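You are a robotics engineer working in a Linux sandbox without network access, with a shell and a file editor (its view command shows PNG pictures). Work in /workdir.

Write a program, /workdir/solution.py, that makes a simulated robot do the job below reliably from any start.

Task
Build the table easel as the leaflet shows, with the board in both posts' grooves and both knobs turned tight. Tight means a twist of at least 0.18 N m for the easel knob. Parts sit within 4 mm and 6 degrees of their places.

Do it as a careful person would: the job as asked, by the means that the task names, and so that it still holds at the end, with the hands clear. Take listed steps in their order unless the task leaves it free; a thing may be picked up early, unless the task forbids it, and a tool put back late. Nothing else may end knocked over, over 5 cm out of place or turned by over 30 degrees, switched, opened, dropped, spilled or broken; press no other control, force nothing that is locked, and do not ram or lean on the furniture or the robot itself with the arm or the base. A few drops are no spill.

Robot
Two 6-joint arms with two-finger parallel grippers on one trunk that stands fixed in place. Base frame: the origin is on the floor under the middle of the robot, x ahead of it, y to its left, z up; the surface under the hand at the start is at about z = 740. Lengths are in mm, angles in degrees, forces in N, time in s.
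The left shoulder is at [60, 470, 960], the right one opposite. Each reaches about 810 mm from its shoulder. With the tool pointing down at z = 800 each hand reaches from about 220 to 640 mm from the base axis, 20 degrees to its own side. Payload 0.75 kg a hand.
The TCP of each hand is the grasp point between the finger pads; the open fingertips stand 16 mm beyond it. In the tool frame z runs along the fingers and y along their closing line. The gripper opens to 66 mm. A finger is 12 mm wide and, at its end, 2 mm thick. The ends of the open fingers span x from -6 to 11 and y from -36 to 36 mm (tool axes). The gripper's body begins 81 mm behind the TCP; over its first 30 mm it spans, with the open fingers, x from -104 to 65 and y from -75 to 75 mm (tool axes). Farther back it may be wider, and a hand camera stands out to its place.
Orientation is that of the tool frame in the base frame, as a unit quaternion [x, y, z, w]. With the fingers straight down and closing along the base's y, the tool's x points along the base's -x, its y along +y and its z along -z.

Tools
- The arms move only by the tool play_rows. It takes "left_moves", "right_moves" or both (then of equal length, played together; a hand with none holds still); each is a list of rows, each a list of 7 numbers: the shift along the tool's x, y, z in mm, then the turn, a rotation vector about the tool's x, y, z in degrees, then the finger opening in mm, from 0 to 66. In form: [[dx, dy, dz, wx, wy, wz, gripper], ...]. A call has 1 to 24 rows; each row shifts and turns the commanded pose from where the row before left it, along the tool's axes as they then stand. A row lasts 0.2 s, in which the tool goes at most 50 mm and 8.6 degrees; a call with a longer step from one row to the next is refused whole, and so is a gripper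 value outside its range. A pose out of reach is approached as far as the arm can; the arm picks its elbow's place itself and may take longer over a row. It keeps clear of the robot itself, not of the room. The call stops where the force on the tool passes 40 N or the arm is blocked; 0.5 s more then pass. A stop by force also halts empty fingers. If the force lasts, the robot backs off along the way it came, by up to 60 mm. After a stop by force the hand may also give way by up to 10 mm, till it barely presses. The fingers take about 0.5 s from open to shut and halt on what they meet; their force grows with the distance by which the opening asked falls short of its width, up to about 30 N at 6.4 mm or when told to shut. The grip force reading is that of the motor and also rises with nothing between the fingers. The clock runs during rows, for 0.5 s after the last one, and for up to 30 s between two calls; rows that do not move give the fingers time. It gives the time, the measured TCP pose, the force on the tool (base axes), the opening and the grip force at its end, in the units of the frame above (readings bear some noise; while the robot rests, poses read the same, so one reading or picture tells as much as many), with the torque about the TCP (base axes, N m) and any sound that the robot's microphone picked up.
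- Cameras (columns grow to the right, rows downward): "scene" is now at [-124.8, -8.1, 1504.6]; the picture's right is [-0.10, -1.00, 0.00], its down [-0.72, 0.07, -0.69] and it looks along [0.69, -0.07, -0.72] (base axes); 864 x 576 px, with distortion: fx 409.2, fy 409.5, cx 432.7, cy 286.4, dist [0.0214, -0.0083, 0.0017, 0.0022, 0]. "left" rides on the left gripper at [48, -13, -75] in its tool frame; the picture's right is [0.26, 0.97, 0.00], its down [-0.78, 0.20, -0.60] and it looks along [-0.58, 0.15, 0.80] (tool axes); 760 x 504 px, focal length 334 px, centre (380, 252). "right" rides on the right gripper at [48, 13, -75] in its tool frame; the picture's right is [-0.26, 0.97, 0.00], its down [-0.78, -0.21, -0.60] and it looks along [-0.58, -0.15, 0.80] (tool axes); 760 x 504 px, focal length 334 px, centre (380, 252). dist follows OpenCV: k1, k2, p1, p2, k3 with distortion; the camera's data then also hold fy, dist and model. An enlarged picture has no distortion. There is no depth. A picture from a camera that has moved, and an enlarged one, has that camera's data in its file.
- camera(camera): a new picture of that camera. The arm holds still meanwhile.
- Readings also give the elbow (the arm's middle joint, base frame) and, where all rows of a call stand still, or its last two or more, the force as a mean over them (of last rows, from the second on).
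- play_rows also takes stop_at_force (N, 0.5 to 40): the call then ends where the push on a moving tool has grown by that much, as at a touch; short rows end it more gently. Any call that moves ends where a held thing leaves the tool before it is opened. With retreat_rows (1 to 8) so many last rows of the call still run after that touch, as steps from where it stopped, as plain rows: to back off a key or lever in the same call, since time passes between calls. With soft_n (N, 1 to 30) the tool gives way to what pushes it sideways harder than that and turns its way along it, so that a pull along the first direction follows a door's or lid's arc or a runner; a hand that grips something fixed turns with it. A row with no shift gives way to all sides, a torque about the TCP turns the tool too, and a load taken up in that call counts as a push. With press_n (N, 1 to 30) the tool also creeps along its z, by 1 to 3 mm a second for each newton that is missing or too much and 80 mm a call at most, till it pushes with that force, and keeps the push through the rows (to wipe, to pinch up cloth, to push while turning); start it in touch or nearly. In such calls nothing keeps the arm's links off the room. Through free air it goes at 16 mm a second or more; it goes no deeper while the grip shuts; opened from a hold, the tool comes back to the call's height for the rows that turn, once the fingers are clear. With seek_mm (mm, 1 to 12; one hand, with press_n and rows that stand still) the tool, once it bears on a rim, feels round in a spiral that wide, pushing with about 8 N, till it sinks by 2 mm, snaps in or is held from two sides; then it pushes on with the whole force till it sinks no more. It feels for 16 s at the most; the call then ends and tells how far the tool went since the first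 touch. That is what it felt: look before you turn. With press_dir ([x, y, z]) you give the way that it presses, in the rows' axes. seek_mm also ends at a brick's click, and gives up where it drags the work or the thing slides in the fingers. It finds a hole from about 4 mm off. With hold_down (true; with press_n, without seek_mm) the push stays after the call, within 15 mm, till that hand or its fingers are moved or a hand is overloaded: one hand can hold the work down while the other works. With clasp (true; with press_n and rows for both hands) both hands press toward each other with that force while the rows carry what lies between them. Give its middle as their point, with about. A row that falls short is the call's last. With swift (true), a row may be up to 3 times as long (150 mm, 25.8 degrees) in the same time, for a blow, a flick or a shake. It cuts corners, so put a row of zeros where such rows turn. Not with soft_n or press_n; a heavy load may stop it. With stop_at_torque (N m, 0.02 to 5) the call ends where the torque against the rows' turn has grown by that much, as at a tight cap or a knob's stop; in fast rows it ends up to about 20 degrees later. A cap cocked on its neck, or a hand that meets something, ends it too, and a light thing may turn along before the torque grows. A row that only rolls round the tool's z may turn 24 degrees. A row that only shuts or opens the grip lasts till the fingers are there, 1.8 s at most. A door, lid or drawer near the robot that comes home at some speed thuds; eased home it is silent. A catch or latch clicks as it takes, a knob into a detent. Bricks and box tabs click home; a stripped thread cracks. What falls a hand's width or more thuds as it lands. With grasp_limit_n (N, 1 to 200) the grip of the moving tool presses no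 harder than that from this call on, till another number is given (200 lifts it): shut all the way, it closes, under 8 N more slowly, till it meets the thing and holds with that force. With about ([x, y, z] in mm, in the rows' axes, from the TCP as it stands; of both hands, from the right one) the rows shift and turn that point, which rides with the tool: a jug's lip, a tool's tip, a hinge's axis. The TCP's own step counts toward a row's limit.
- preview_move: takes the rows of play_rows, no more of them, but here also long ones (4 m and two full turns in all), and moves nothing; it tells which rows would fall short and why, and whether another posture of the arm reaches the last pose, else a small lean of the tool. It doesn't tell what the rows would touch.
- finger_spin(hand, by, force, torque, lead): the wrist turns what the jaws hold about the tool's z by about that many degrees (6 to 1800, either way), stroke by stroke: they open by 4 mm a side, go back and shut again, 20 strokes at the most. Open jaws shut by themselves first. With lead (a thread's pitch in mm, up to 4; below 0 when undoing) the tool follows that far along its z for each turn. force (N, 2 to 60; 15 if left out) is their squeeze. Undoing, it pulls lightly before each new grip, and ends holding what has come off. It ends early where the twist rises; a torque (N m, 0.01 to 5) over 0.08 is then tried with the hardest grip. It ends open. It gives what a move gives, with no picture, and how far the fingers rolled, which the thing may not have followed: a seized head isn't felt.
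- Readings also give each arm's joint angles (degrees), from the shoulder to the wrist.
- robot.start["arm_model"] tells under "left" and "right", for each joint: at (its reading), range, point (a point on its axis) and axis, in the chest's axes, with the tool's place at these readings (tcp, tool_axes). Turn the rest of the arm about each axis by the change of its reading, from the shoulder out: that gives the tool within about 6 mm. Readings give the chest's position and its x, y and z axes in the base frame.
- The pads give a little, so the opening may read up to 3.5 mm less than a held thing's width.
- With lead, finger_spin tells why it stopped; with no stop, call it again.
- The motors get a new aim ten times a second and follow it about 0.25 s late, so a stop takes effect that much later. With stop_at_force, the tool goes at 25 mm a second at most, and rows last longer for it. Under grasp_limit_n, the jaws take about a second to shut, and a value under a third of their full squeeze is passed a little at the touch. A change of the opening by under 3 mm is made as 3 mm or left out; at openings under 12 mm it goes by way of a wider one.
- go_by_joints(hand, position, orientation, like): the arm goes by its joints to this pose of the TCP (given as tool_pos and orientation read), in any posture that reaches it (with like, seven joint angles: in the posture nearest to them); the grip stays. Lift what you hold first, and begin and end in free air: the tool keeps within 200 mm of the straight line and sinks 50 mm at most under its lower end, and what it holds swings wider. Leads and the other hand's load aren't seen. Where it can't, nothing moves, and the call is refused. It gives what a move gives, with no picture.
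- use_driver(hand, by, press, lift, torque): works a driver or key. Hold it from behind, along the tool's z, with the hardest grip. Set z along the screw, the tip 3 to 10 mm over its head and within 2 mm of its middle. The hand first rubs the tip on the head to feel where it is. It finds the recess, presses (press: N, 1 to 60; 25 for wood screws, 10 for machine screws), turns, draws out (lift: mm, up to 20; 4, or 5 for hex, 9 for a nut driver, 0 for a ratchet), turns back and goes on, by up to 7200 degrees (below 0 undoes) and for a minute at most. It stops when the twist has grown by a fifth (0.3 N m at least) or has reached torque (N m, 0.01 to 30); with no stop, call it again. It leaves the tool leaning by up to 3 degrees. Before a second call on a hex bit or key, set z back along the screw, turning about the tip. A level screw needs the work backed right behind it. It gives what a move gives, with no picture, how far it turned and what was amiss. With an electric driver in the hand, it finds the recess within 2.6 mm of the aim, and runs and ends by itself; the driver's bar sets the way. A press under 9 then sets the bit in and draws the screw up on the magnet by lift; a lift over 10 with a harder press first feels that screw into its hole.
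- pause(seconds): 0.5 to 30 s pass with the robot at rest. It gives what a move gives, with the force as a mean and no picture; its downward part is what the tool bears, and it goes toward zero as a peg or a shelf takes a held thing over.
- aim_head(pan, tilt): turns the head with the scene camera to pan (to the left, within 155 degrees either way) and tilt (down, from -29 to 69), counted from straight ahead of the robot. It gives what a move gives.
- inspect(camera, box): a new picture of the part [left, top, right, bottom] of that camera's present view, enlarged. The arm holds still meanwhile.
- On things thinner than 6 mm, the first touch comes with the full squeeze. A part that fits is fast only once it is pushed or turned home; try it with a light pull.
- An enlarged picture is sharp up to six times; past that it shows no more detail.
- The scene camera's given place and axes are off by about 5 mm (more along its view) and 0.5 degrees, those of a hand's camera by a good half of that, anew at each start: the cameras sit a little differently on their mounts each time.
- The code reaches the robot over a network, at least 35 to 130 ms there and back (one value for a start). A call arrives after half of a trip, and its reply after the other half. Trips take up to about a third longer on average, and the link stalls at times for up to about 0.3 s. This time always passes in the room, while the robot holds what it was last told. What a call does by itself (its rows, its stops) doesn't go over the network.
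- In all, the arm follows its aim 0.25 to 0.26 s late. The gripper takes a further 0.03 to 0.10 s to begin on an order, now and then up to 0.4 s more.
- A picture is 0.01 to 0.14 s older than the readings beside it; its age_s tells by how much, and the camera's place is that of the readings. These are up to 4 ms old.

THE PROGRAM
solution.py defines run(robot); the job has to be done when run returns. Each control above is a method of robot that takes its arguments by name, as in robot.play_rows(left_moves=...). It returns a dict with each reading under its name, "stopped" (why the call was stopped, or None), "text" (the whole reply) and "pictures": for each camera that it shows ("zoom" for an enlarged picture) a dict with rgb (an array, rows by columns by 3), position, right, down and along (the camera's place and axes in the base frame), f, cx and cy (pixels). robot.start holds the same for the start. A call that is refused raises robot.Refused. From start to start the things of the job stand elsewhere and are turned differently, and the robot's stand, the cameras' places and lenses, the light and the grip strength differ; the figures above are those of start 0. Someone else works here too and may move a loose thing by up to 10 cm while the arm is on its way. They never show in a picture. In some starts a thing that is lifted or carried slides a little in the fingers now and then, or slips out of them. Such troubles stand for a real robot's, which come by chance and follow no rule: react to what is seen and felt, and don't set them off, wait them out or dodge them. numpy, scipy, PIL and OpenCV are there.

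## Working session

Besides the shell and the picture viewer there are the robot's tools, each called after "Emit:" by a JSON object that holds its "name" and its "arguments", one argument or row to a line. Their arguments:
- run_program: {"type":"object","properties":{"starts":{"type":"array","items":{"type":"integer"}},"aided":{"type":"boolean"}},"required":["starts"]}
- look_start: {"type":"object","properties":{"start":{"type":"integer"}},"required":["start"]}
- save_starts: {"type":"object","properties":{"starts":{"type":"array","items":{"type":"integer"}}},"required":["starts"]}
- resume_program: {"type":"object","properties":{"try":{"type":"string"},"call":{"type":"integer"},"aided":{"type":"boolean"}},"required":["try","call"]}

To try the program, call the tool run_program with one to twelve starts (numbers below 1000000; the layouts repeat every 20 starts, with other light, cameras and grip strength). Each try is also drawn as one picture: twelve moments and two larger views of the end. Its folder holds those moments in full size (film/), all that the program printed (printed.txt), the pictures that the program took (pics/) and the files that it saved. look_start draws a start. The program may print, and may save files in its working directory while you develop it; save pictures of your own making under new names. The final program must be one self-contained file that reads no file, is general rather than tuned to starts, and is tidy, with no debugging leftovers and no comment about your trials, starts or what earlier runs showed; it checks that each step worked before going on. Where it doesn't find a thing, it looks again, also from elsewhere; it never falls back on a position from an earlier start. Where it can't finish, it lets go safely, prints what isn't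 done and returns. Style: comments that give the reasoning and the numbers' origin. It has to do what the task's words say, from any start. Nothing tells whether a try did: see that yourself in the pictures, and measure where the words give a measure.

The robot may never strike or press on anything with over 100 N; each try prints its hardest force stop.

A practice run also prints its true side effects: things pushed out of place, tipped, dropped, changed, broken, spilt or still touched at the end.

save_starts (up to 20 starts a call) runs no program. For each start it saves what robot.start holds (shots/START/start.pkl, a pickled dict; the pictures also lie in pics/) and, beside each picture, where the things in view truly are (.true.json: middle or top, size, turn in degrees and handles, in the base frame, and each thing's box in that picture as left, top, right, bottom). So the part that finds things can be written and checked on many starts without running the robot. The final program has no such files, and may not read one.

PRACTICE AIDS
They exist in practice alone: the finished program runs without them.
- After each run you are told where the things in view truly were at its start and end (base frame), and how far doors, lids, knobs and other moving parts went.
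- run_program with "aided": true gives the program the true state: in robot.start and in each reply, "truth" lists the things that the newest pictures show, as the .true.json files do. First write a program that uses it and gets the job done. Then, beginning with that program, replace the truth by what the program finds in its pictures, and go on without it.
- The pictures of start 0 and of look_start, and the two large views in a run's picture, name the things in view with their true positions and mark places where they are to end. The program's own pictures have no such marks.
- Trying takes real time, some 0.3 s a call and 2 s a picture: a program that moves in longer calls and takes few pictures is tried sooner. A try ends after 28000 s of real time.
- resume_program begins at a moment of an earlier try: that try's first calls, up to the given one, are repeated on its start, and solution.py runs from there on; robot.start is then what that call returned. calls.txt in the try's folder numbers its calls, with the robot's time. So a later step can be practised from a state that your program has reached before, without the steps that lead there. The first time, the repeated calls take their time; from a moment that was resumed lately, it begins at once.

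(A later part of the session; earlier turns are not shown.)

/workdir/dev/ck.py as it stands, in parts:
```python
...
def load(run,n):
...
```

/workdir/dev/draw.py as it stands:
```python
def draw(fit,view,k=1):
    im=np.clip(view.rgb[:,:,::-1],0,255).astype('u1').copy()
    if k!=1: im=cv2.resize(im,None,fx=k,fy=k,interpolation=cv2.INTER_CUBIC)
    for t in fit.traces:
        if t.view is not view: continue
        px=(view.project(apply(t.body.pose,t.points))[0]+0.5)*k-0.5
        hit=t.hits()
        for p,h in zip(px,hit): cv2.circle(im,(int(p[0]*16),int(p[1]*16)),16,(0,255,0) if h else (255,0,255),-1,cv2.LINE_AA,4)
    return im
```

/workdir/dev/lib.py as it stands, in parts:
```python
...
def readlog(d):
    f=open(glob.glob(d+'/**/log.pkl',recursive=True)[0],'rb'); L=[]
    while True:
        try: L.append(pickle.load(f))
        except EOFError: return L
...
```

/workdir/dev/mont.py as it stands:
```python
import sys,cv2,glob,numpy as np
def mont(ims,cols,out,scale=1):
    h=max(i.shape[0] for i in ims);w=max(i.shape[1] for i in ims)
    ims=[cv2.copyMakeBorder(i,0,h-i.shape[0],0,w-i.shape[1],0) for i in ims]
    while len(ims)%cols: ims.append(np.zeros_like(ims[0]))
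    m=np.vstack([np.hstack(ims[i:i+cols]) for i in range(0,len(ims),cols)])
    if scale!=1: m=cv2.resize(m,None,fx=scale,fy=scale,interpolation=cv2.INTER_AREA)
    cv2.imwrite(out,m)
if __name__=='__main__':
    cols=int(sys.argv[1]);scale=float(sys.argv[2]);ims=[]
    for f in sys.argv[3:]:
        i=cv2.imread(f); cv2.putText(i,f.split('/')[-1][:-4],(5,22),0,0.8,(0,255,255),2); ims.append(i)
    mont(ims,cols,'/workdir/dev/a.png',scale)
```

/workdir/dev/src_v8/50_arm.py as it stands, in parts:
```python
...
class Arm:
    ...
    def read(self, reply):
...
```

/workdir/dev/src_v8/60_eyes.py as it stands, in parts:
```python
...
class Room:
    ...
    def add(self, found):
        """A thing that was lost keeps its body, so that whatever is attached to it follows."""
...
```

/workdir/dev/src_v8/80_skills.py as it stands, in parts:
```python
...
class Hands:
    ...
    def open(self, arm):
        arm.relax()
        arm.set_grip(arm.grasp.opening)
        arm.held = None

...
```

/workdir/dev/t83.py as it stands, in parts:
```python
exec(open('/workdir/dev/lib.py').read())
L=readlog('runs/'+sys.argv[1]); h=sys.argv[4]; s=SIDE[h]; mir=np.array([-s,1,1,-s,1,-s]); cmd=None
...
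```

```bash
cd /workdir; cat src/60_eyes.py
```

```text
# ---------------------------------------------------------------------------
# What is known of the room, and how it is found and kept up to date.
# ---------------------------------------------------------------------------

KIT = dict(tray=2, base=1, board=1, roll=1, rail=1, post=2, fork=2, cup=2, knob=2)
WORK_AREA = ((180, -700), (720, 700))      # what the hands can reach of the table
FIRM = 0.4      # of a thing that is where it should be, about twice this share of edges is found; of others half
SOUND = 0.66    # the same for all the things in a picture together, when the camera is where it should be
# Sunlight is some 14 % warmer than the room's light. Gains for a picture as it is balanced, for a sunny patch in it,
# and for the shade in a sunny one.
LIGHTS = np.array([(1, 1, 1), (0.94, 1, 1.07), (1.07, 1, 0.94)])


def turns(axis, count, first=np.eye(4)):
    return [turn(axis, 360 * k / count) @ first for k in range(count)]


# The ways each thing can rest, that of the kit as delivered first. Those that share a silhouette
# form a group, listed with the turn after which that silhouette repeats.
RESTS = dict(
    tray=[(180, [np.eye(4)])],
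    base=[(180, turns(Z, 2))],
    board=[(180, [turn(X, -90)])],
    roll=[(180, [turn(Y, 90)])],
    rail=[(180, [np.eye(4)]), (180, [turn(X, 90)])],
    post=[(180, [r for roll in turns(Z, 4) for r in turns(Z, 2, turn(Y, -90) @ roll)]), (90, turns(Z, 4))],
    fork=[(180, turns(Z, 2, turn(X, -90))), (180, turns(Z, 2, turn(Y, 90))), (180, [np.eye(4), turn(X, 180)])],
    cup=[(1, [np.eye(4)]), (1, [turn(X, 180)]), (180, turns(Z, 2, turn(Y, 90)))],
    knob=[(1, [turn(Z, a) @ up for up in (np.eye(4), turn(X, 180)) for a in (0, 20, 40)]), (180, turns(Z, 2, turn(Y, 90))),
          (360, [turn(Y, 50)])])        # on the rims of its hub and its head
# Turned in these ways, a thing fills the same outline: only a stud, a groove, a notch or holes tell them apart.
TWINS = dict(base=turns(Z, 2), fork=turns(Y, 2), post=[flip @ spin for flip in turns(Y, 2) for spin in turns(Z, 4)])


def resting(shape, rotation):
    """The pose with this rotation that has the shape's middle over the origin and its lowest point on z = 0."""
    centred = rotation @ shift(*-shape.middle)
    return shift(0, 0, -apply(centred, shape.corners)[:, 2].min()) @ centred


def middle(body):
    return apply(body.pose, body.shape.middle)


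def corners(body):
    return apply(body.pose, body.shape.corners)


def covers(body, point, margin=0.0):
    """Whether a point lies over a flat, oblong body."""
    local = apply(inverse(body.pose), [*point[:2], TABLE])
    return bool(np.all(np.abs(local[:2]) < body.shape.corners[:, :2].max(0) + margin))


Trial = namedtuple("Trial", "score found support firmness local bounds")
Find = namedtuple("Find", "support thing view")


class Room:
    def __init__(self, robot):
        self.robot = robot
        self.arms = [Arm(robot, hand) for hand in SIDE]
        self.head = Body("head")
        self.things, self.lost, self.unseen = [], [], []
        self.near_edge = None

    @property
    def base(self):
        return next(thing for thing in self.things + self.lost if thing.name == "base")

    def all(self, kind):
        return [thing for thing in self.things if thing.name == kind]

    def holder(self, thing):
        return next((arm for arm in self.arms if arm.held is thing), None)

    def bodies(self):
        return self.things + [body for arm in self.arms for body in arm.bodies]

    # -- pictures

    def fit_camera(self, arm):
        """The hand's camera sits some mm off its stated place; the fingers in its picture tell by how much."""
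        picture = self.robot.camera(camera=arm.hand)["pictures"][arm.hand]
        arm.balance = white_balance(picture["rgb"])
        arm.camera.local = inverse(forward(arm.side, arm.q)) @ stated_pose(picture)
        arm.camera.allow(2.5, 0.3)
        Fit([View(picture, arm.camera)], arm.fingers, [arm.camera])

    def hand_view(self, arm):
        return View(self.robot.camera(camera=arm.hand)["pictures"][arm.hand], arm.camera, balance=arm.balance)

    def face_table(self):
        self.robot.aim_head(pan=0, tilt=52)         # from 750 mm above the table and 550 mm short of its middle
        picture = self.robot.camera(camera="scene")["pictures"]["scene"]
        self.whole = View(picture, self.head, stated_pose(picture))
        left, top, right, bottom = self.box(cuboid(*zip(*WORK_AREA), [TABLE]), 0)
        self.balance = white_balance(picture["rgb"][top:bottom, left:right])

    def box(self, points, margin):
        """The part of the scene camera's picture round these points, in its shape and enlarged six times at most."""
        pixels, depth = self.whole.project(points)
        size = self.whole.size
        spare = margin * self.whole.focal[0] / depth.mean()
        extent = size * np.clip(((np.ptp(pixels, axis=0) + 2 * spare) / size).max(), 1 / 6, 1)
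        corner = np.clip((pixels.min(0) + pixels.max(0) - extent) / 2, 0, size - extent)
        return [int(v) for v in (*corner, *(corner + extent))]

    def scene_view(self, points, margin=30):
        picture = self.robot.inspect(camera="scene", box=self.box(points, margin))["pictures"]["zoom"]
        return View(picture, self.head, stated_pose(picture), self.balance)

    def wide_view(self):
        return self.scene_view(cuboid(*zip(*WORK_AREA), [TABLE]), 0)

    # -- following what is known

    def fit(self, views, arms=()):
        """Fits all parts, and the hands that took pictures, to these views."""
        fingers = [finger for arm in arms for finger in arm.fingers]
        return Fit(views, self.parts() + fingers, self.parts() + [arm.tool for arm in arms], self.bodies())

    def look(self, arms, spots=(), wanted=()):
        """Takes a picture from each of these hands and an enlarged one round each group of points, and learns
        from them where things are and how the arms are off. The `wanted` things have to show where expected."""
        views = [self.hand_view(arm) for arm in arms] + [self.scene_view(points) for points in spots]
        for arm in arms:
            arm.before_look()
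        fit, still = self.fit(views, arms), [part for part in self.parts() if not self.holder(part)]
        adrift = [(arm, view) for arm, view in zip(arms, views) if fit.support(still, [view]) < SOUND]
        if adrift:
            trace_fit(fit, "adrift")
            fit.undo()
            for arm, view in adrift:
                self.relocate(arm, view, [t.body for t in fit.traces if t.view is view and t.body in still])
            fit = self.fit(views, arms)
        astray = [thing for thing in wanted if fit.firmness(thing) < FIRM]
        if astray:
            trace_fit(fit, "astray")
            carried = any(thing.seat for thing in astray) and fit.firmness(self.base) < FIRM
            fit.undo()
            for thing in dict.fromkeys([self.base] * bool(carried) + astray):
                self.refind(thing, views)
            fit = self.fit(views, arms)
        trace_fit(fit)
        missed = [f"the {thing.name}" for thing in astray if fit.firmness(thing) < FIRM]
        if missed or not wanted and fit.support(still) < SOUND:
            fit.undo()
            raise Trouble(f"{' or '.join(missed) or 'something'} isn't where it was expected")
        for arm in arms:
            arm.learn(fit)
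        for thing in self.things:
            if fit.lengths([thing])[0] > 40:
                thing.doubt = thing.play
        return views

    def relocate(self, arm, view, things):
        """A hand's picture doesn't match these things. If the head sees them in their places, the arm may be
        farther off than was thought. The fit is begun from all round its pose, and taken if it then matches well."""
        witness = Fit([self.wide_view()], things, things, self.bodies())
        witness.undo()
        if witness.support(things) < SOUND + 0.08:
            note("   relocate: things have moved", round(witness.support(things), 2))
            return
        expected, covariance = arm.tool.local, arm.covariance
        arm.covariance = covariance + 0.3 * np.diag(arm.SPREAD ** 2)
        arm.before_look()
        results = []
        for offset in 12 * np.r_[np.zeros((1, 3)), np.eye(3), -np.eye(3)]:
            arm.tool.local = shift(*offset) @ expected
            fit = Fit([view], things, [arm.tool], self.bodies())
            results.append((fit.score(*things), fit.support(things), arm.tool.local, fit))
        score, support, best, fit = max(results, key=lambda result: result[0])
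        note("   relocate", arm.hand, round(score), round(support, 2), difference(best, expected))
        if support > SOUND + 0.08 and score > 60:
            arm.tool.local, fit.starts = best, [expected]
            arm.learn(fit)
        else:
            arm.tool.local, arm.covariance = expected, covariance
        arm.before_look()

    def refind(self, thing, views):
        """Tries poses round the expected one: a held part slides and swings between the pads, a loose one shifts
        on its floor, and one in its seat has a little play. Its own guesses are tried too, free of its bounds,
        and for a loose part that fits poorly those in which it lies on something."""
        expected, bounds, holder = thing.local, thing.bounds, self.holder(thing)
        if holder:
            down = -holder.tool.pose[2, :3] * (1, 0, 1)
            guesses = [shift(*down * slide) @ turn(Y, swing, PINCH) @ expected
                       for slide in (-5, 0, 6, 12) for swing in (0, -7, 7, -15, 15, -25, 25)]
            spread = np.array([3, 0.5, 3, 1.5, 4, 1.5])
        else:
            centre, step = (bounds[0], 4) if thing.seat else (expected, 9)
            guesses = [expected] + [shift(x, y) @ centre for x, y in itertools.product((0, -step, step), repeat=2)]
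            spread = np.array([4, 4, 2, 2, 2, 10 if thing.name == "knob" else 4])
        results = [self.trial(thing, views, guess, spread, bounds) for guess in guesses]
        results += [result for guess in thing.guesses if (result := self.trial(thing, views, guess, spread)).support > 0.5]
        if not thing.parent and thing is not self.base and max(result.firmness for result in results) < 2 * FIRM:
            thing.local = expected
            results += self.tumble(thing, views)
        best = max(results, key=lambda result: (result.firmness >= FIRM, result.score - 15 * (result.bounds is not bounds)))
        found = best.firmness >= FIRM
        note("   refind", thing.name, found, difference(best.local, expected, thing.pivot), "free" * (best.bounds is not bounds), round(best.firmness, 2))
        thing.local, thing.bounds = (best.local, best.bounds) if found else (expected, bounds)
        thing.seat = thing.seat if thing.bounds else None
        thing.loosen(1, 1)
        return found

    def trial(self, thing, views, guess, spread, bounds=None):
        """Fits a thing from a guess that may be off by `spread`."""
        thing.local, thing.bounds = guess, bounds
        thing.confine()
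        thing.doubt = np.diag(np.minimum(spread, (bounds[2] - bounds[1]) / 2 if bounds else spread) ** 2.0 + 1e-6)
        fit = Fit(views, [thing], [thing], self.bodies())
        found, expected = fit.lengths([thing])
        return Trial(fit.score(thing), found, found / max(expected, thing.shape.radius * 3),
                     fit.firmness(thing) * (found > 20), thing.local, bounds)

    def tumble(self, thing, views):
        """Trials of a thing that has fallen on or against others. It is tipped every way, and moved along the line
        of sight till it lies on top of them. With so much freedom, only a good match that is in nothing else counts."""
        start, centre = thing.pose, middle(thing)
        sight = unit(views[-1].pose[:3, 3] - centre)
        others = placed([FURNITURE] + [other for other in self.things if other is not thing])
        tips = [np.eye(4)] + [turn(t[:3, 0], angle, centre) for angle, count in ((10, 6), (22, 10)) for t in turns(Z, count)]
        results = []
        for tip in tips:
            where = shift(*-15 * sight) @ tip @ start
            while clearance([(thing.shape, where)], others, 0) < -1:
                where = shift(*3 * sight) @ where
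            results.append(self.trial(thing, views, where, np.array([5, 5, 5, 4, 4, 4])))
        for result in sorted(results, key=lambda result: -result.score)[:3]:       # ribs and cradles aren't known
            results += [self.trial(thing, views, shift(*up * sight) @ result.local, np.full(6, 3)) for up in (0, 12)]
        return [result for result in results if result.firmness > 1.3 * FIRM and result.support > 0.58
                and clearance([(thing.shape, result.local)], others, 0) > -5]

    def turned_over(self, thing, views, margin):
        """Tries a thing's twins at one and the same pose, so that only their differences count, and takes the one
        that is better by `margin` mm of edge. Gives whether that is another than was thought."""
        own, doubt, bounds, centre = thing.local, thing.doubt, thing.bounds, shift(*thing.shape.middle)
        twins = [own @ centre @ twin @ inverse(centre) for twin in TWINS.get(thing.name, [np.eye(4)])]
        results = [self.trial(thing, views, twin, np.zeros(6)) for twin in twins]
        best = max(results, key=lambda result: result.score)
        turned = best.score > results[0].score + 2 * margin and best.found > results[0].found + margin
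        note("   twins", thing.name, [(round(r.score), round(r.found)) for r in results], turned)
        thing.local, thing.doubt, thing.bounds = (best.local, doubt, None) if turned else (own, doubt, bounds)
        thing.seat = thing.seat if thing.bounds else None
        return turned

    def stands(self, thing, views, length=0.0):
        """Whether these views show a thing just where it is thought to be, with at least so many mm of its edges."""
        fit = Fit(views, [thing], [thing], self.bodies())
        there = fit.firmness(thing) >= FIRM and fit.lengths([thing])[0] >= length
        if not there:
            fit.undo()
        return there

    def review(self):
        """With the arms out of the way: what isn't where it was thought to be is looked for anew.
        The base comes first, since the parts in it go with it."""
        wide = self.wide_view()
        for tray in self.all("tray"):
            self.follow_tray(tray, wide)
        fit = self.fit([wide])
        trace_fit(fit)
        doubtful = [part for part in self.parts()
                    if not self.holder(part) and (part.guesses or fit.firmness(part) < 1.5 * FIRM)]
        fit.undo()      # the wide picture is too coarse to improve on the closer ones
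        self.unseen = []
        for part in sorted(doubtful, key=lambda part: part.name != "base"):
            if self.base in self.lost and self.base in part.lineage():
                continue
            views = [self.scene_view(corners(part))]
            for guess in part.guesses:
                points = apply(part.pose @ inverse(part.local) @ guess, part.shape.corners)
                if not any(view.shows(points).all() for view in views):
                    views.append(self.scene_view(points))
            if not self.refind(part, views):
                self.lose(part, wide)
            part.guesses = []
        self.complete(wide, self.scene_view)

    def lose(self, part, wide):
        """A part that has been seen in its seat may be hidden there by glare or shade.
        It is taken to have left only if one like it turns up elsewhere."""
        note("   lost", part.name, middle(part), bool(part.seat))
        if part.seat and not part.guesses:
            find = self.search(part.name, wide, self.scene_view, 0.7)
            if find and np.linalg.norm(middle(find.thing) - middle(part)) > 30:
                part.pose = find.thing.pose
                part.lay(find.thing.flat)
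            else:
                self.unseen.append(part)
            return
        self.things.remove(part)
        self.lost.append(part)
        part.seat = None
        if part is self.base:
            self.complete(wide, self.scene_view)

    def follow_tray(self, tray, wide):
        """A tray's pale edges are faint, so it is taken to have moved only if it fits much better elsewhere."""
        if Fit([wide], [tray], [tray], self.bodies()).support([tray]) < 0.3:
            self.things.remove(tray)
            find = self.search("tray", wide, self.scene_view)
            self.add(find.thing if find else tray)

    def missing(self):
        return [kind for kind, count in KIT.items() for _ in range(count - len(self.all(kind)))]

    def complete(self, wide, close_up):
        """Looks for all that is missing; for what was lost, first where it was last seen. A post and the rail look
        much alike, so among them the best match comes first. Gives the views in which things were found."""
        for thing in self.lost[:]:
            if thing.name in self.missing():
                view = close_up(corners(thing))
                if view.shows(corners(thing)).all() and self.stands(thing, [view], thing.shape.radius * 2):
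                    self.lost.remove(thing)
                    self.things.append(thing)
        bars = ("post", "rail")
        views = self.gather(wide, close_up, bars)
        while finds := [find for kind in bars if kind in self.missing() and (find := self.search(kind, wide, close_up))]:
            best = max(finds, key=lambda find: find.support)
            self.add(best.thing)
            views.append(best.view)
        return views

    def gather(self, wide, close_up, sure):
        """Looks once for each thing that is missing. For the kinds in `sure` a fair match isn't enough."""
        views = []
        for kind in self.missing():
            if find := self.search(kind, wide, close_up, 0.8 if kind in sure else 0.5):
                self.add(find.thing)
                views.append(find.view)
        return views

    def recount(self):
        """The loose parts are looked for as if they had never been seen, in case one was mistaken.
        Where that brings no sure match, what was known of them still counts."""
        loose = [part for part in self.parts() if not part.parent and part is not self.base]
        self.things = [thing for thing in self.things if thing not in loose]
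        wide = self.wide_view()
        self.gather(wide, self.scene_view, KIT)
        self.lost += [part for part in loose if part.name in self.missing()
                      and all(np.linalg.norm(middle(part) - middle(other)) > 12 for other in self.parts())]
        self.complete(wide, self.scene_view)

    # -- finding things

    def floor(self, kind, point):
        """The height that a thing rests at there. The board's ribs are 12 mm high, the roll's cradle 2 mm."""
        if kind not in ("tray", "base"):
            if any(covers(base, point) for base in self.all("base")):
                return BASE_TOP
            if any(covers(tray, point) for tray in self.all("tray")):
                return TRAY_FLOOR + dict(board=12, roll=2).get(kind, 0)
        return TABLE

    def area(self):
        """The trays stand a little in from the table's near edge; its wooden front lies nearer than they."""
        if self.near_edge is None and len(self.all("tray")) == 2:
            self.near_edge = min(corners(tray)[:, 0].min() for tray in self.all("tray"))
        return ((self.near_edge - 12, WORK_AREA[0][1]), WORK_AREA[1]) if self.near_edge else WORK_AREA

    def parts(self):
        return [thing for thing in self.things if thing.name != "tray"]

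    def candidates(self, kind, wide, close_up):
        """Things of this kind, lying flat, that might explain a patch of its colour in the view `wide`.
        Each comes with the share of its edges that its closer view bears out; an unusual way to rest counts less."""
        shape, eye, tried = SHAPES[kind], wide.pose[:3, 3], []
        for gains, (group, (period, rotations)) in itertools.product(LIGHTS, enumerate(RESTS[kind])):
            rest = resting(shape, rotations[0])
            usual = TABLE if kind in ("tray", "base") else TRAY_FLOOR + 12 * (kind == "board")
            lift = apply(rest, shape.middle)[2]
            for x, y, angle in sightings(wide, gains, shape, rest, usual, period, self.area(), self.things)[:6]:
                if any(group == other and np.hypot(x - a, y - b) < 8 for other, a, b in tried):
                    continue
                tried.append((group, x, y))
                ray = np.array([x, y, usual + lift]) - eye
                spot = eye + ray * (BASE_TOP + lift - eye[2]) / ray[2]
                floor = self.floor(kind, spot if self.floor(kind, spot) == BASE_TOP else (x, y))
                spot = eye + ray * (floor + lift - eye[2]) / ray[2]
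                place = shift(*spot[:2], floor) @ turn(Z, angle)
                view = close_up(apply(place @ rest, shape.corners))
                tests = [self.test(kind, place @ resting(shape, rotation), view) for rotation in rotations]
                _, support, thing = max(tests, key=lambda test: test[0])
                self.turned_over(thing, [view], 0)
                ray = middle(thing) - view.pose[:3, 3]
                thing.pose = shift(*ray * (floor + lift - middle(thing)[2]) / ray[2]) @ thing.pose      # back on its floor
                thing.lay()
                note("   cand", kind, group, gains[0], np.round([x, y, angle], 2), np.round(support, 2))
                yield Find(support - 0.05 * bool(group), thing, view)

    def search(self, kind, wide, close_up, least=0.5):
        """The best find of one more thing of this kind, or None; `close_up` gives a view of some points. Of a thing
        that lies flat some nine tenths of the edges are found, and of a post taken for the rail up to 0.7.
        One that was lost may lie tipped."""
        finds, fallen = [], kind != "base" and any(thing.name == kind for thing in self.lost)
        for find in self.candidates(kind, wide, close_up):
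            finds.append(find)
            if find.support > max(least, 0.85 if fallen else 0.7):
                break
        else:
            for _, thing, view in sorted(finds, key=lambda find: -find.support)[:4] if fallen else ():
                tipped = Body(kind, thing.shape, thing.local)
                tipped.allow(0, 0, thing.shape.middle)
                if trials := self.tumble(tipped, [view]):
                    best = max(trials, key=lambda trial: trial.score)
                    tipped.local = best.local
                    self.turned_over(tipped, [view], 0)
                    tipped.lay(flat=False)
                    note("   tipped", kind, middle(tipped), round(best.support, 2))
                    finds.append(Find(best.support - 0.08, tipped, view))
        least = 0.35 if kind == "tray" else least
        return max((find for find in finds if find.support > least), key=lambda find: find.support, default=None)

    def add(self, found):
        """A thing that was lost keeps its body, so that whatever is attached to it follows."""
        thing = next((thing for thing in self.lost if thing.name == found.name), found)
        if thing is not found:
            self.lost.remove(thing)
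            note("   found", thing.name, middle(found), found.pose[2, :3])
            thing.pose = found.pose
            thing.lay(found.flat)
        self.things.append(thing)

    def test(self, kind, where, view):
        """How well a thing fits near this pose: its score, the share of its edges that is found, and its body.
        The camera's place is least sure along its view, by a hundredth, so in a second fit the thing may go that way."""
        thing = Body(kind, SHAPES[kind], where)
        thing.allow((6, 6, 0), (0, 0, 12 if kind == "knob" else 5), thing.shape.middle)
        Fit([view], [thing], [thing], self.bodies())
        sight = middle(thing) - view.pose[:3, 3]
        thing.doubt = variances((0.7, 0.7, 0), (0, 0, 0.7)) + block_diag(np.outer(sight, sight) / 100 ** 2, np.zeros((3, 3)))
        fit = Fit([view], [thing], [thing], self.bodies())
        found, expected = fit.lengths([thing])
        return fit.score(thing), found / max(expected, thing.shape.radius * 3), thing

    def take_stock(self):
        """Finds the kit. Things of known size on a level table also show how the head's camera is off."""
        self.things, self.lost, self.near_edge = [], [], None
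        wide = self.wide_view()
        views = self.complete(wide, self.scene_view)
        self.head.allow((5, 5, 7), 0.5, wide.pose[:3, 3])
        for things, free in ((self.parts(), [self.head]), (self.all("tray"), [])):
            for thing in things:
                thing.doubt = variances((8, 8, 0), (0, 0, 3))
            if things:
                Fit(views, things, things + free, self.bodies())
        for thing in self.things:
            thing.doubt = thing.play
        self.near_edge = None       # to be taken anew from the trays as they are now known
```

View /workdir/dev/a.png

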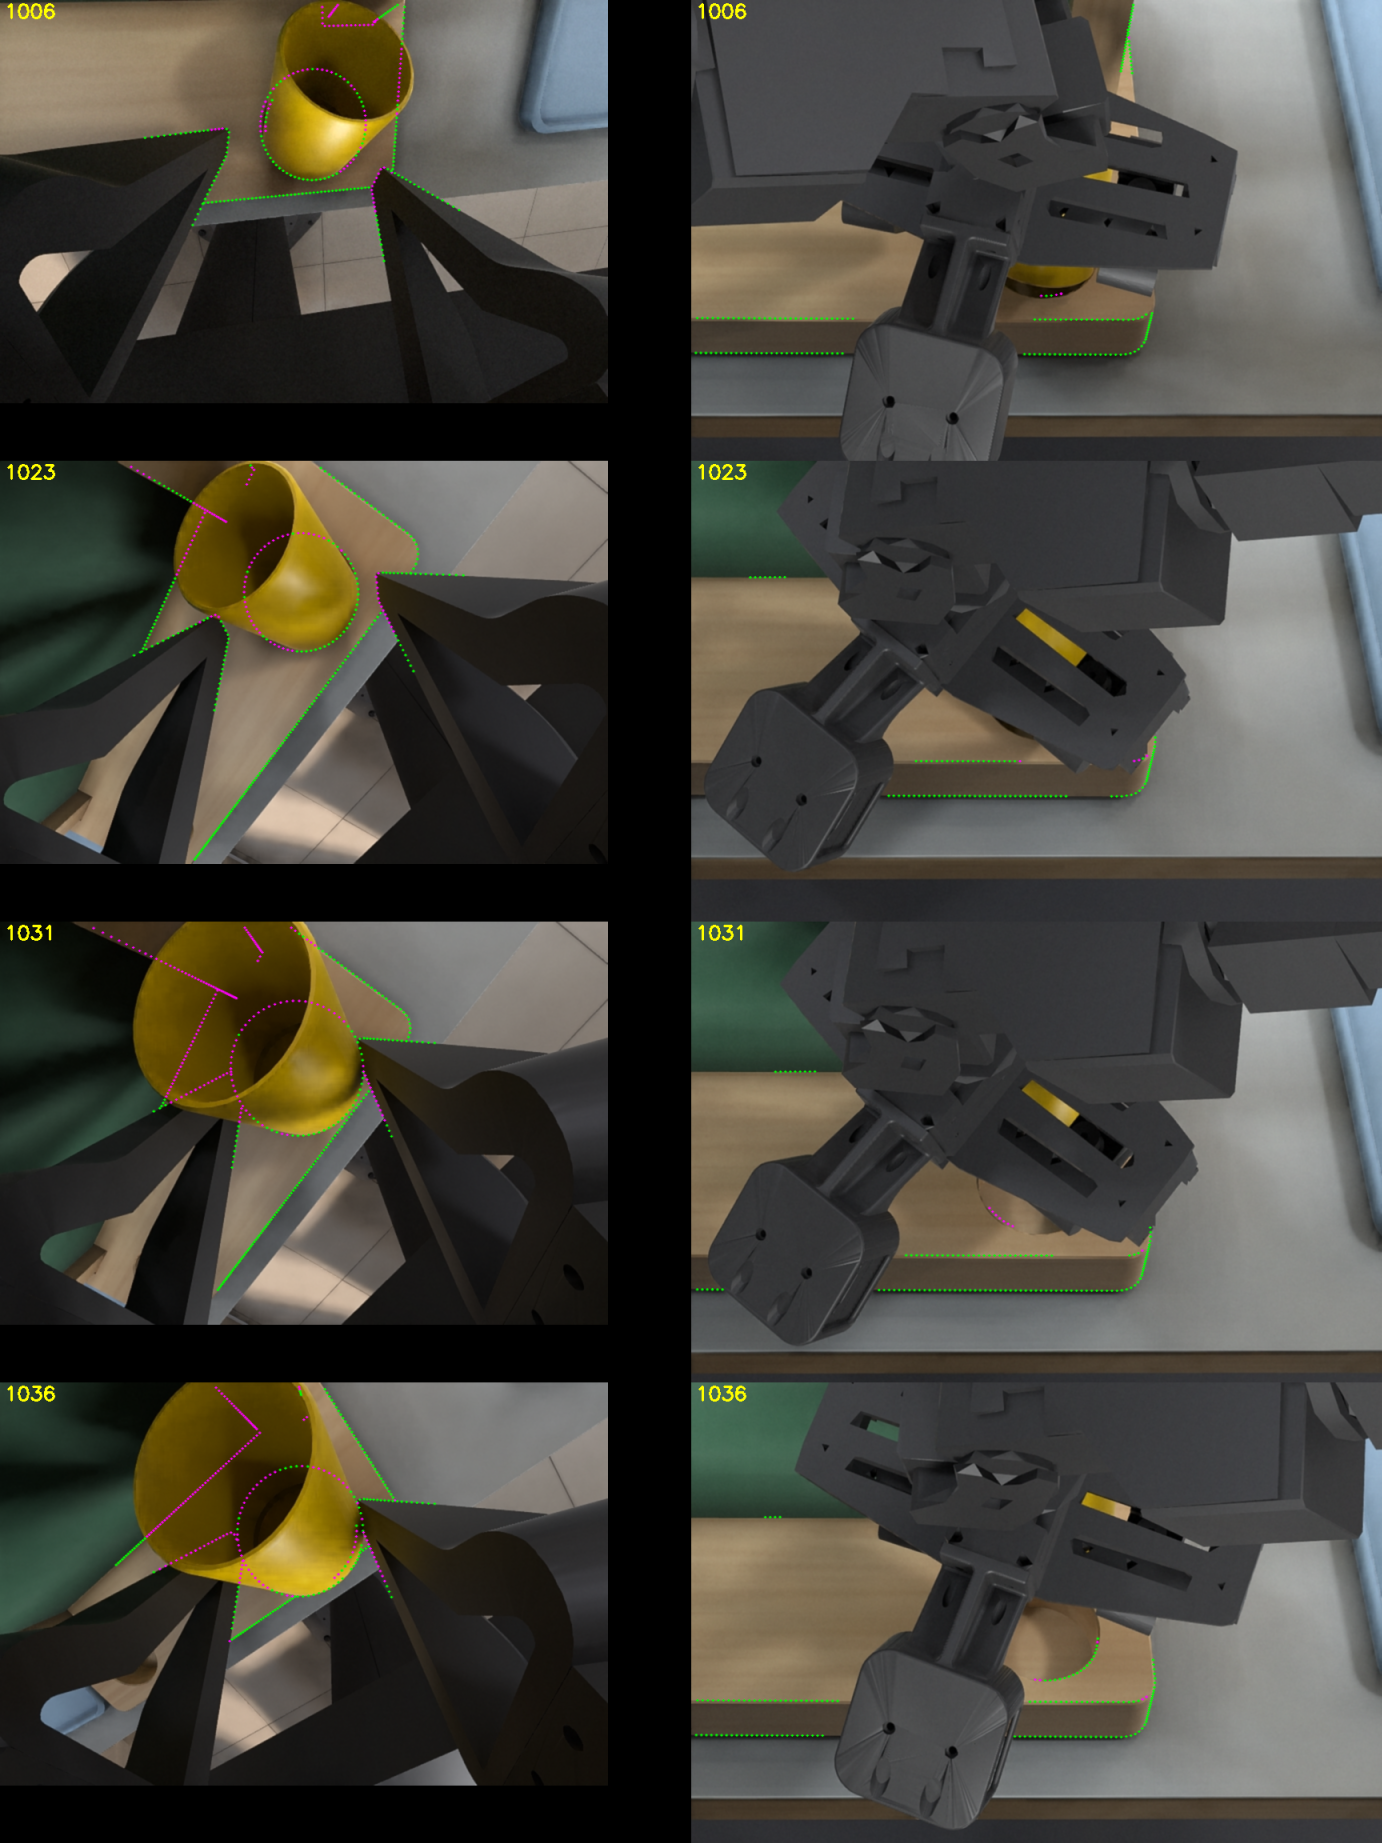

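```bash
cd /workdir; python3 - <<'E'
exec(open('/workdir/dev/lib.py').read())
L=readlog('runs/029_start334')
for i in (1033,1037,1038): print(i,L[i][1],'\n',L[i][2]['text'][:260].replace('\n',' | '), [l for l in L[i][2]['text'].split('\n') if not any(l.startswith(x) for x in('left_','right_','chest','head','time'))])
E
awk -F'[][]' '$2>=1036 && $2<=1048' runs/029_start334/notes.txt | cut -c1-200
```

```text
1033 {'hand': 'right', 'position': [279.8976813540269, -80.98940186182372, 853.0357411645717], 'orientation': [0.9586097134846738, -0.23279597446984038, 0.16291703145034475, 0.018206931286630618], 'like': [68.51058721161891, 28.293874610489727, 0.0, 95.79013538157552, -21.835564101997996, 59.478186194866424, -71.96859414793485]} 
 time_s: 1659.0 | left_tool_pos: [252.0, 518.0, 1044.4] | left_orientation: [-0.004, 1.0, -0.013, -0.009] | left_wrist_force: [0.7, 0.4, 1.0] | left_moment: [-0.02, 0.01, -0.05] | left_grip_width: 57.8 | left_gripper_force: 0.0 | left_joint angles: [-15.3, -29.8, 0.0, 120.9, []
1037 {'hand': 'right', 'position': [260.35579202609154, -146.70790197870988, 932.263381385021], 'orientation': [0.9501825748197326, -0.25926238644440497, 0.17142749652263656, 0.023424408638786396], 'like': [68.54210155962551, 10.362430442387389, 0.0, 106.47524129080415, -21.636089876464105, 66.8905478045663, -71.99880807744964]} 
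 time_s: 1665.5 | left_tool_pos: [252.0, 518.0, 1044.4] | left_orientation: [-0.005, 1.0, -0.013, -0.009] | left_wrist_force: [1.0, 1.0, -0.5] | left_moment: [-0.02, -0.01, -0.03] | left_grip_width: 57.8 | left_gripper_force: 0.0 | left_joint angles: [-15.3, -29.8, 0.0, 120. []
1038 {'hand': 'right', 'position': [279.94261348899784, -127.21273089698765, 918.4531501689137], 'orientation': [0.8265488885626293, 0.4728247767717527, 0.23136977352889151, -0.19930301850151194], 'like': [52.52503413699958, 0.6490665096088135, 0.0, 127.73624764156801, 29.506761153718724, 21.89523209351265, 147.6134266647931]} 
 time_s: 1669.3 | left_tool_pos: [252.0, 518.0, 1044.4] | left_orientation: [-0.005, 1.0, -0.013, -0.009] | left_wrist_force: [1.3, -0.9, 0.1] | left_moment: [0.0, 0.02, -0.05] | left_grip_width: 57.8 | left_gripper_force: 0.0 | left_joint angles: [-15.3, -29.8, 0.0, 120.9,  []
[1036]    relocate right -20 0.57 [-0.5   0.03 -0.71 -0.19  0.05 -0.16]
[1036]       fit astray board 0.25 post 0.54 cup 0.36 finger 0.24 finger 0.35 | [-0.3  -0.32 -0.24 -0.07  0.02  0.01] | 0.58 0.89
[1036]    refind cup True [ -3.28   1.32   2.26  -3.2  -13.43  -1.84]  0.51
[1036]       fit  board 0.22 post 0.53 cup 0.48 finger 0.23 finger 0.35 | [-0.13 -0.13  0.09 -0.1   0.05  0.03] | 0.56 0.98
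[1036]    seen [-13.35   2.29  34.55] [ 1.63 14.02 -0.05]
[1039] TROUBLE advance the base has moved 
[1046]       fit  base 0.06 board 0.04 rail 0.06 post 0.42 post 0.28 cup 0.17 knob 0.13 knob 0.08 | | 0.18
[1047]    refind base False [-11.23  18.92   0.02  -0.05   0.01  -3.32]  0.17
[1047]    lost base [332.27  -4.52 755.6 ] False
```

```bash
cd /workdir; cat > dev/t85.py <<'E'
import glob,re,numpy as np
from collections import Counter,defaultdict
num=lambda s:[float(x) for x in re.findall(r'-?\d+\.?\d*(?:e-?\d+)?',s)]
tot=Counter(); low=defaultdict(list); leans=[]
for d in sorted(glob.glob('runs/02[6-9]_*')):
    kind=None; last=''; lean=None; hand=None
    for l in open(d+'/notes.txt'):
        n=int(l[1:l.index(']')]) if l.startswith('[') else 0
        if 'PLAN' in l and 'put down' not in l:
            t=l.split('PLAN')[1].split('->')[0].strip(); kind=t.split()[-1]; hand='left' if ' left [' in l else 'right'; title=l.split('PLAN')[1].split('[')[0].split('->')[1].split()[:2]
        if '  fit ' in l: last=l
        if ('   seen' in l or 'lifted' in l or 'END' in l) and kind:
            key=kind,'held' if 'END' not in l else 'end'
            tot[key]+=1; m=re.findall(kind+r' (0\.\d+)',last.split('|')[0])
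            if m: low[key].append((min(map(float,m)),d[5:],n))
        if 'leaning' in l: lean=num(l.split('leaning')[1])
        if 'pushed' in l and lean:
            v=num(l.split('pushed')[1]); leans.append((d[5:],n,kind,hand,' '.join(title),lean,v)); lean=None
for k in sorted(tot): print(k,tot[k],len(low[k]),sorted(low[k])[:14])
G=defaultdict(list)
for d,n,kind,hand,title,lean,v in leans:
    if v[0]==0: G[(kind,hand,int(np.sign(lean[0])),int(np.sign(lean[1])),lean[2])].append((v[3]<19.5,*lean[3:6],*v[1:4]))
for k,g in sorted(G.items()):
    g=np.array(g); ok=g[:,0]>0; print(k,len(g),'ok %d'%ok.sum(),'fail: settle',g[~ok,1:4].mean(0).round(1) if (~ok).any() else '','end',g[~ok,4:].mean(0).round(1) if (~ok).any() else '','| ok settle',g[ok,1:4].mean(0).round(1) if ok.any() else '')
print([ (a,sum(v[3]<19.5 for *_,v in leans if v[0]==a),sum(1 for *_,v in leans if v[0]==a)) for a in range(8)])
E
python3 dev/t85.py
```

```text
('board', 'end') 34 3 [(0.6, '028_start303', 438), (0.62, '028_start307', 385), (0.64, '027_start220', 407)]
('board', 'held') 598 2 [(0.52, '029_start330', 465), (0.59, '029_start339', 393)]
('cup', 'end') 59 0 []
('cup', 'held') 351 9 [(0.41, '027_start211', 836), (0.41, '029_start334', 999), (0.42, '029_start334', 1031), (0.45, '027_start211', 822), (0.45, '029_start334', 996), (0.46, '029_start334', 992), (0.48, '029_start334', 1036), (0.51, '029_start334', 988), (0.61, '028_start307', 803)]
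('fork', 'end') 72 0 []
('fork', 'held') 413 4 [(0.12, '027_start201', 165), (0.18, '029_start329', 97), (0.23, '028_start305', 82), (0.23, '029_start321', 97)]
('knob', 'end') 62 0 []
('knob', 'held') 317 3 [(0.61, '027_start214', 695), (0.62, '027_start214', 681), (0.63, '027_start214', 691)]
('post', 'end') 101 1 [(0.62, '029_start323', 325)]
('post', 'held') 578 13 [(0.24, '029_start326', 334), (0.32, '028_start307', 270), (0.45, '027_start214', 365), (0.47, '027_start214', 362), (0.47, '029_start321', 316), (0.52, '028_start303', 312), (0.53, '028_start303', 323), (0.55, '027_start214', 357), (0.56, '028_start313', 513), (0.59, '027_start229', 306), (0.6, '028_start310', 240), (0.6, '029_start323', 309), (0.64, '027_start211', 255)]
('rail', 'end') 31 0 []
('rail', 'held') 150 0 []
('roll', 'end') 34 0 []
('roll', 'held') 164 0 []
('fork', 'left', -1, -1, 20.0) 38 ok 20 fail: settle [-0.   0.3 -0.1] end [-0.4 -5.6 21.2] | ok settle [ 0.1  0.  -0. ]
('fork', 'left', 1, 1, 20.0) 34 ok 27 fail: settle [-0.2  0.1 -0.8] end [ 2.7 -2.3 21. ] | ok settle [-0.3  0.1 -0.2]
('fork', 'right', -1, 1, 20.0) 1 ok 1 fail: settle  end  | ok settle [-2.2 -0.4 -1. ]
('post', 'right', -1, 1, 20.0) 81 ok 51 fail: settle [-0.3  0.4 -0.3] end [-1.6  8.2 21.8] | ok settle [-0.2 -0.2 -0.1]
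('post', 'right', 1, -1, 20.0) 17 ok 15 fail: settle [ 0.7  0.4 -1.1] end [ 6.8  3.9 22.2] | ok settle [-0.  -0.  -0.1]
('post', 'right', 1, 1, 20.0) 3 ok 2 fail: settle [ 1.1  0.1 -0.7] end [ 5.9  9.  23.3] | ok settle [-0.2  0.2  0.4]
[(0, 116, 174), (1, 17, 50), (2, 0, 0), (3, 7, 11), (4, 2, 3), (5, 0, 0), (6, 1, 1), (7, 0, 0)]
```

```bash
cd /workdir; cat > dev/t86.py <<'E'
import glob,pickle,numpy as np,re
np.set_printoptions(precision=2,suppress=True,linewidth=200)
M=[]
for d in sorted(glob.glob('runs/02[7-9]_*')):
    for f in sorted(glob.glob(d+'/ck*.pkl')):
        for k,a in enumerate(pickle.load(open(f,'rb'))['arms']): M.append((d[5:],f[-8:-4],k,a['trails'].mean(0)))
A=np.array([m[3] for m in M]); print(np.percentile(A,[1,5,50,95,99],axis=0))
seen=set()
for m in M:
    if np.abs(m[3][1:3]).max()>0.6 and (m[0],m[2]) not in seen: seen.add((m[0],m[2])); print(*m)
# firmness of the loose part at the looks before a grip
from collections import Counter,defaultdict
tot=Counter(); low=defaultdict(list)
for d in sorted(glob.glob('runs/02[6-9]_*')):
    on=False
    for l in open(d+'/notes.txt'):
        if 'PLAN' in l and 'put down' not in l: kind=l.split('PLAN')[1].split('->')[0].split()[-1]; on=True
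        if 'at grasp' in l or 'TROUBLE' in l: on=False
        if on and '  fit  ' in l:
            tot[kind]+=1; m=re.findall(kind+r' (0\.\d+)',l.split('|')[0])
            if m: low[kind].append((min(map(float,m)),d[5:],int(l[1:l.index(']')])))
for k in tot: print(k,tot[k],sorted(low[k])[:8])
E
python3 dev/t86.py; sed -n '/^class Fit/,/^def sightings/p' src/30_vision.py
```

```text
[[-0.15 -0.48 -0.45 -0.12 -0.19 -0.2 ]
 [-0.08 -0.36 -0.25 -0.05 -0.07 -0.08]
 [ 0.   -0.13 -0.01  0.    0.    0.  ]
 [ 0.05  0.    0.18  0.06  0.06  0.08]
 [ 0.12  0.03  0.99  0.09  0.15  0.12]]
027_start211 k546 1 [ 0.12  0.04 -0.68  0.01  0.04 -0.05]
027_start229 k516 0 [-0.06  0.03 -0.84  0.01  0.17 -0.06]
027_start237 1373 0 [-0.1   0.28 -1.05  0.1   0.2  -0.2 ]
028_start315 k305 1 [-0.21  0.05 -0.67 -0.23 -0.04  0.12]
029_start330 k225 0 [-0.15 -1.04  0.78 -0.05  0.15  0.1 ]
029_start333 k896 0 [-0.05 -0.99  1.22  0.03 -0.07 -0.16]
029_start334 1013 0 [ 0.01 -0.36  1.37  0.09 -0.61 -0.45]
fork 146 []
roll 70 []
post 206 [(0.03, '029_start326', 257), (0.47, '029_start338', 217), (0.48, '028_start307', 206), (0.52, '029_start329', 207), (0.53, '028_start307', 209), (0.53, '028_start316', 348), (0.54, '027_start214', 248), (0.56, '027_start220', 193)]
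board 91 [(0.1, '028_start308', 419), (0.15, '028_start308', 430)]
rail 63 [(0.06, '029_start333', 445)]
knob 124 [(0.19, '027_start214', 512)]
cup 122 [(0.48, '029_start334', 1023), (0.51, '029_start334', 1020)]
class Fit:
    """Moves the free bodies, within their doubt, till the subjects' edges lie on those in the views.

    Each edge point is drawn to all its rivals by their strength and nearness; the nearness that
    counts shrinks from the whole doubt to the picture's noise, so wrong edges drop out."""
    CORRELATED = 10.0     # mm of an edge whose errors go together and count as one measurement
    TIE = 0.4             # mm by which a 6 mm stud may be off the middle of its 7 mm hole

    def __init__(self, views, subjects, free, others=()):
        self.free, self.starts = free, [body.local for body in free]
        others = list(dict.fromkeys([*subjects, *others]))
        self.prior = self.covariance = block_diag(*[body.doubt for body in free])
        pairs = [(v, b) for v in views for b in subjects if v.may_show(b)]
        spread, last = 1.0, False
        while not last:
            self.traces = [t for t in (Trace(v, b, others) for v, b in pairs) if len(t) > 3]
            jacobians = [t.jacobian(free) for t in self.traces]
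            loose = [spread * np.sqrt((j @ self.prior * j).sum(1)) for j in jacobians]
            widths = [np.hypot(each, 1.3 * t.noise()) for t, each in zip(self.traces, loose)]
            for t, width in zip(self.traces, widths):
                t.search(np.clip(2.5 * width.max(), 4, 90))
            for shrink in (1, 0.8, 0.65, 0.5):
                self.step(jacobians, [width * shrink for width in widths])
            last = all(np.median(each / t.noise()) < 1.2 for t, each in zip(self.traces, loose))
            spread *= 0.55

    def step(self, jacobians, widths):
        normal = np.linalg.inv(self.prior)
        pull = -normal @ np.concatenate([self.moved(body) for body in self.free])
        for t, jacobian, width in zip(self.traces, jacobians, widths):
            width = np.maximum(width, 1.3 * t.noise())
            misses = t.misses()
            belief = t.strengths * np.exp(-0.5 * (misses / width[:, None]) ** 2)
            total = belief.sum(1)
            weight = total / (total + 0.15) * t.lengths / self.CORRELATED / np.maximum(t.noise(), 0.4 * width) ** 2
            normal += jacobian.T @ (jacobian * weight[:, None])
            pull += jacobian.T @ (weight * (belief * misses).sum(1) / (total + 1e-9))
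        for body in self.free:
            for point, post, there in body.ties:
                if body.seat and post.seat and post in self.free:
                    spot = apply(body.pose, point)
                    jacobian = gradients(np.array([spot, spot]), np.array([X, Y]), body, post, self.free) / self.TIE
                    normal += jacobian.T @ jacobian
                    pull += jacobian.T @ (apply(post.pose, there) - spot)[:2] / self.TIE
        self.covariance = np.linalg.inv(normal)
        for body, step in zip(self.free, (self.covariance @ pull).reshape(-1, 6)):
            body.local = twist(step, apply(body.local, body.pivot)) @ body.local
            body.confine()

    def moved(self, body):
        return difference(body.local, self.starts[self.free.index(body)], body.pivot)

    def undo(self):
        for body, start in zip(self.free, self.starts):
            body.local = start

    def lengths(self, bodies, views=None):
        """Millimetres of the bodies' edges that the pictures bear out, and that they should."""
        traces = [t for t in self.traces if t.body in bodies and t.view in (views or [t.view])]
        return sum(t.lengths[t.hits()].sum() for t in traces), sum(t.lengths.sum() for t in traces)

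    def support(self, bodies, views=None):
        """The share that is borne out. Less than 60 mm of edge say little, and count as borne out."""
        found, expected = self.lengths(bodies, views)
        return 1 - (expected - found) / max(expected, 60)

    def score(self, *bodies):
        """Edges found less edges missed, to choose between poses."""
        found, expected = self.lengths(bodies)
        return found - 1.5 * (expected - found)

    def firmness(self, body):
        """The share of the body's edges that is borne out, in the direction where it is least: a post that
        has slid along itself still fits with its long edges, but not with its ends. A few mm of edge say little,
        and so does a faint one that is missing."""
        found, expected = 5 * np.eye(3), 5 * np.eye(3)
        for t in (t for t in self.traces if t.body is body):
            across = t.normal @ t.view.pose[:3, :2].T
            expected += across.T @ (across * (t.lengths * np.maximum(~t.faint(), 0.3 + 0.7 * t.hits()))[:, None])
            found += across.T @ (across * (t.lengths * t.hits())[:, None])
        return np.linalg.eigvals(np.linalg.solve(expected, found)).real.min()

    def doubt(self, body):
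        """The covariance that is left in a free body's pose."""
        k = 6 * self.free.index(body)
        return self.covariance[k:k + 6, k:k + 6]


def silhouette(shape, where, eye, height):
    """A shape's convex outline as seen from `eye`, cast on a level plane."""
    rays = apply(where, shape.bulk) - eye
    cast = eye[:2] + rays[:, :2] * ((height - eye[2]) / rays[:, 2:])
    return cv2.convexHull(cast.astype(np.float32))[:, 0]


def sightings(view, gains, shape, rest, floor, period, area, known):
```

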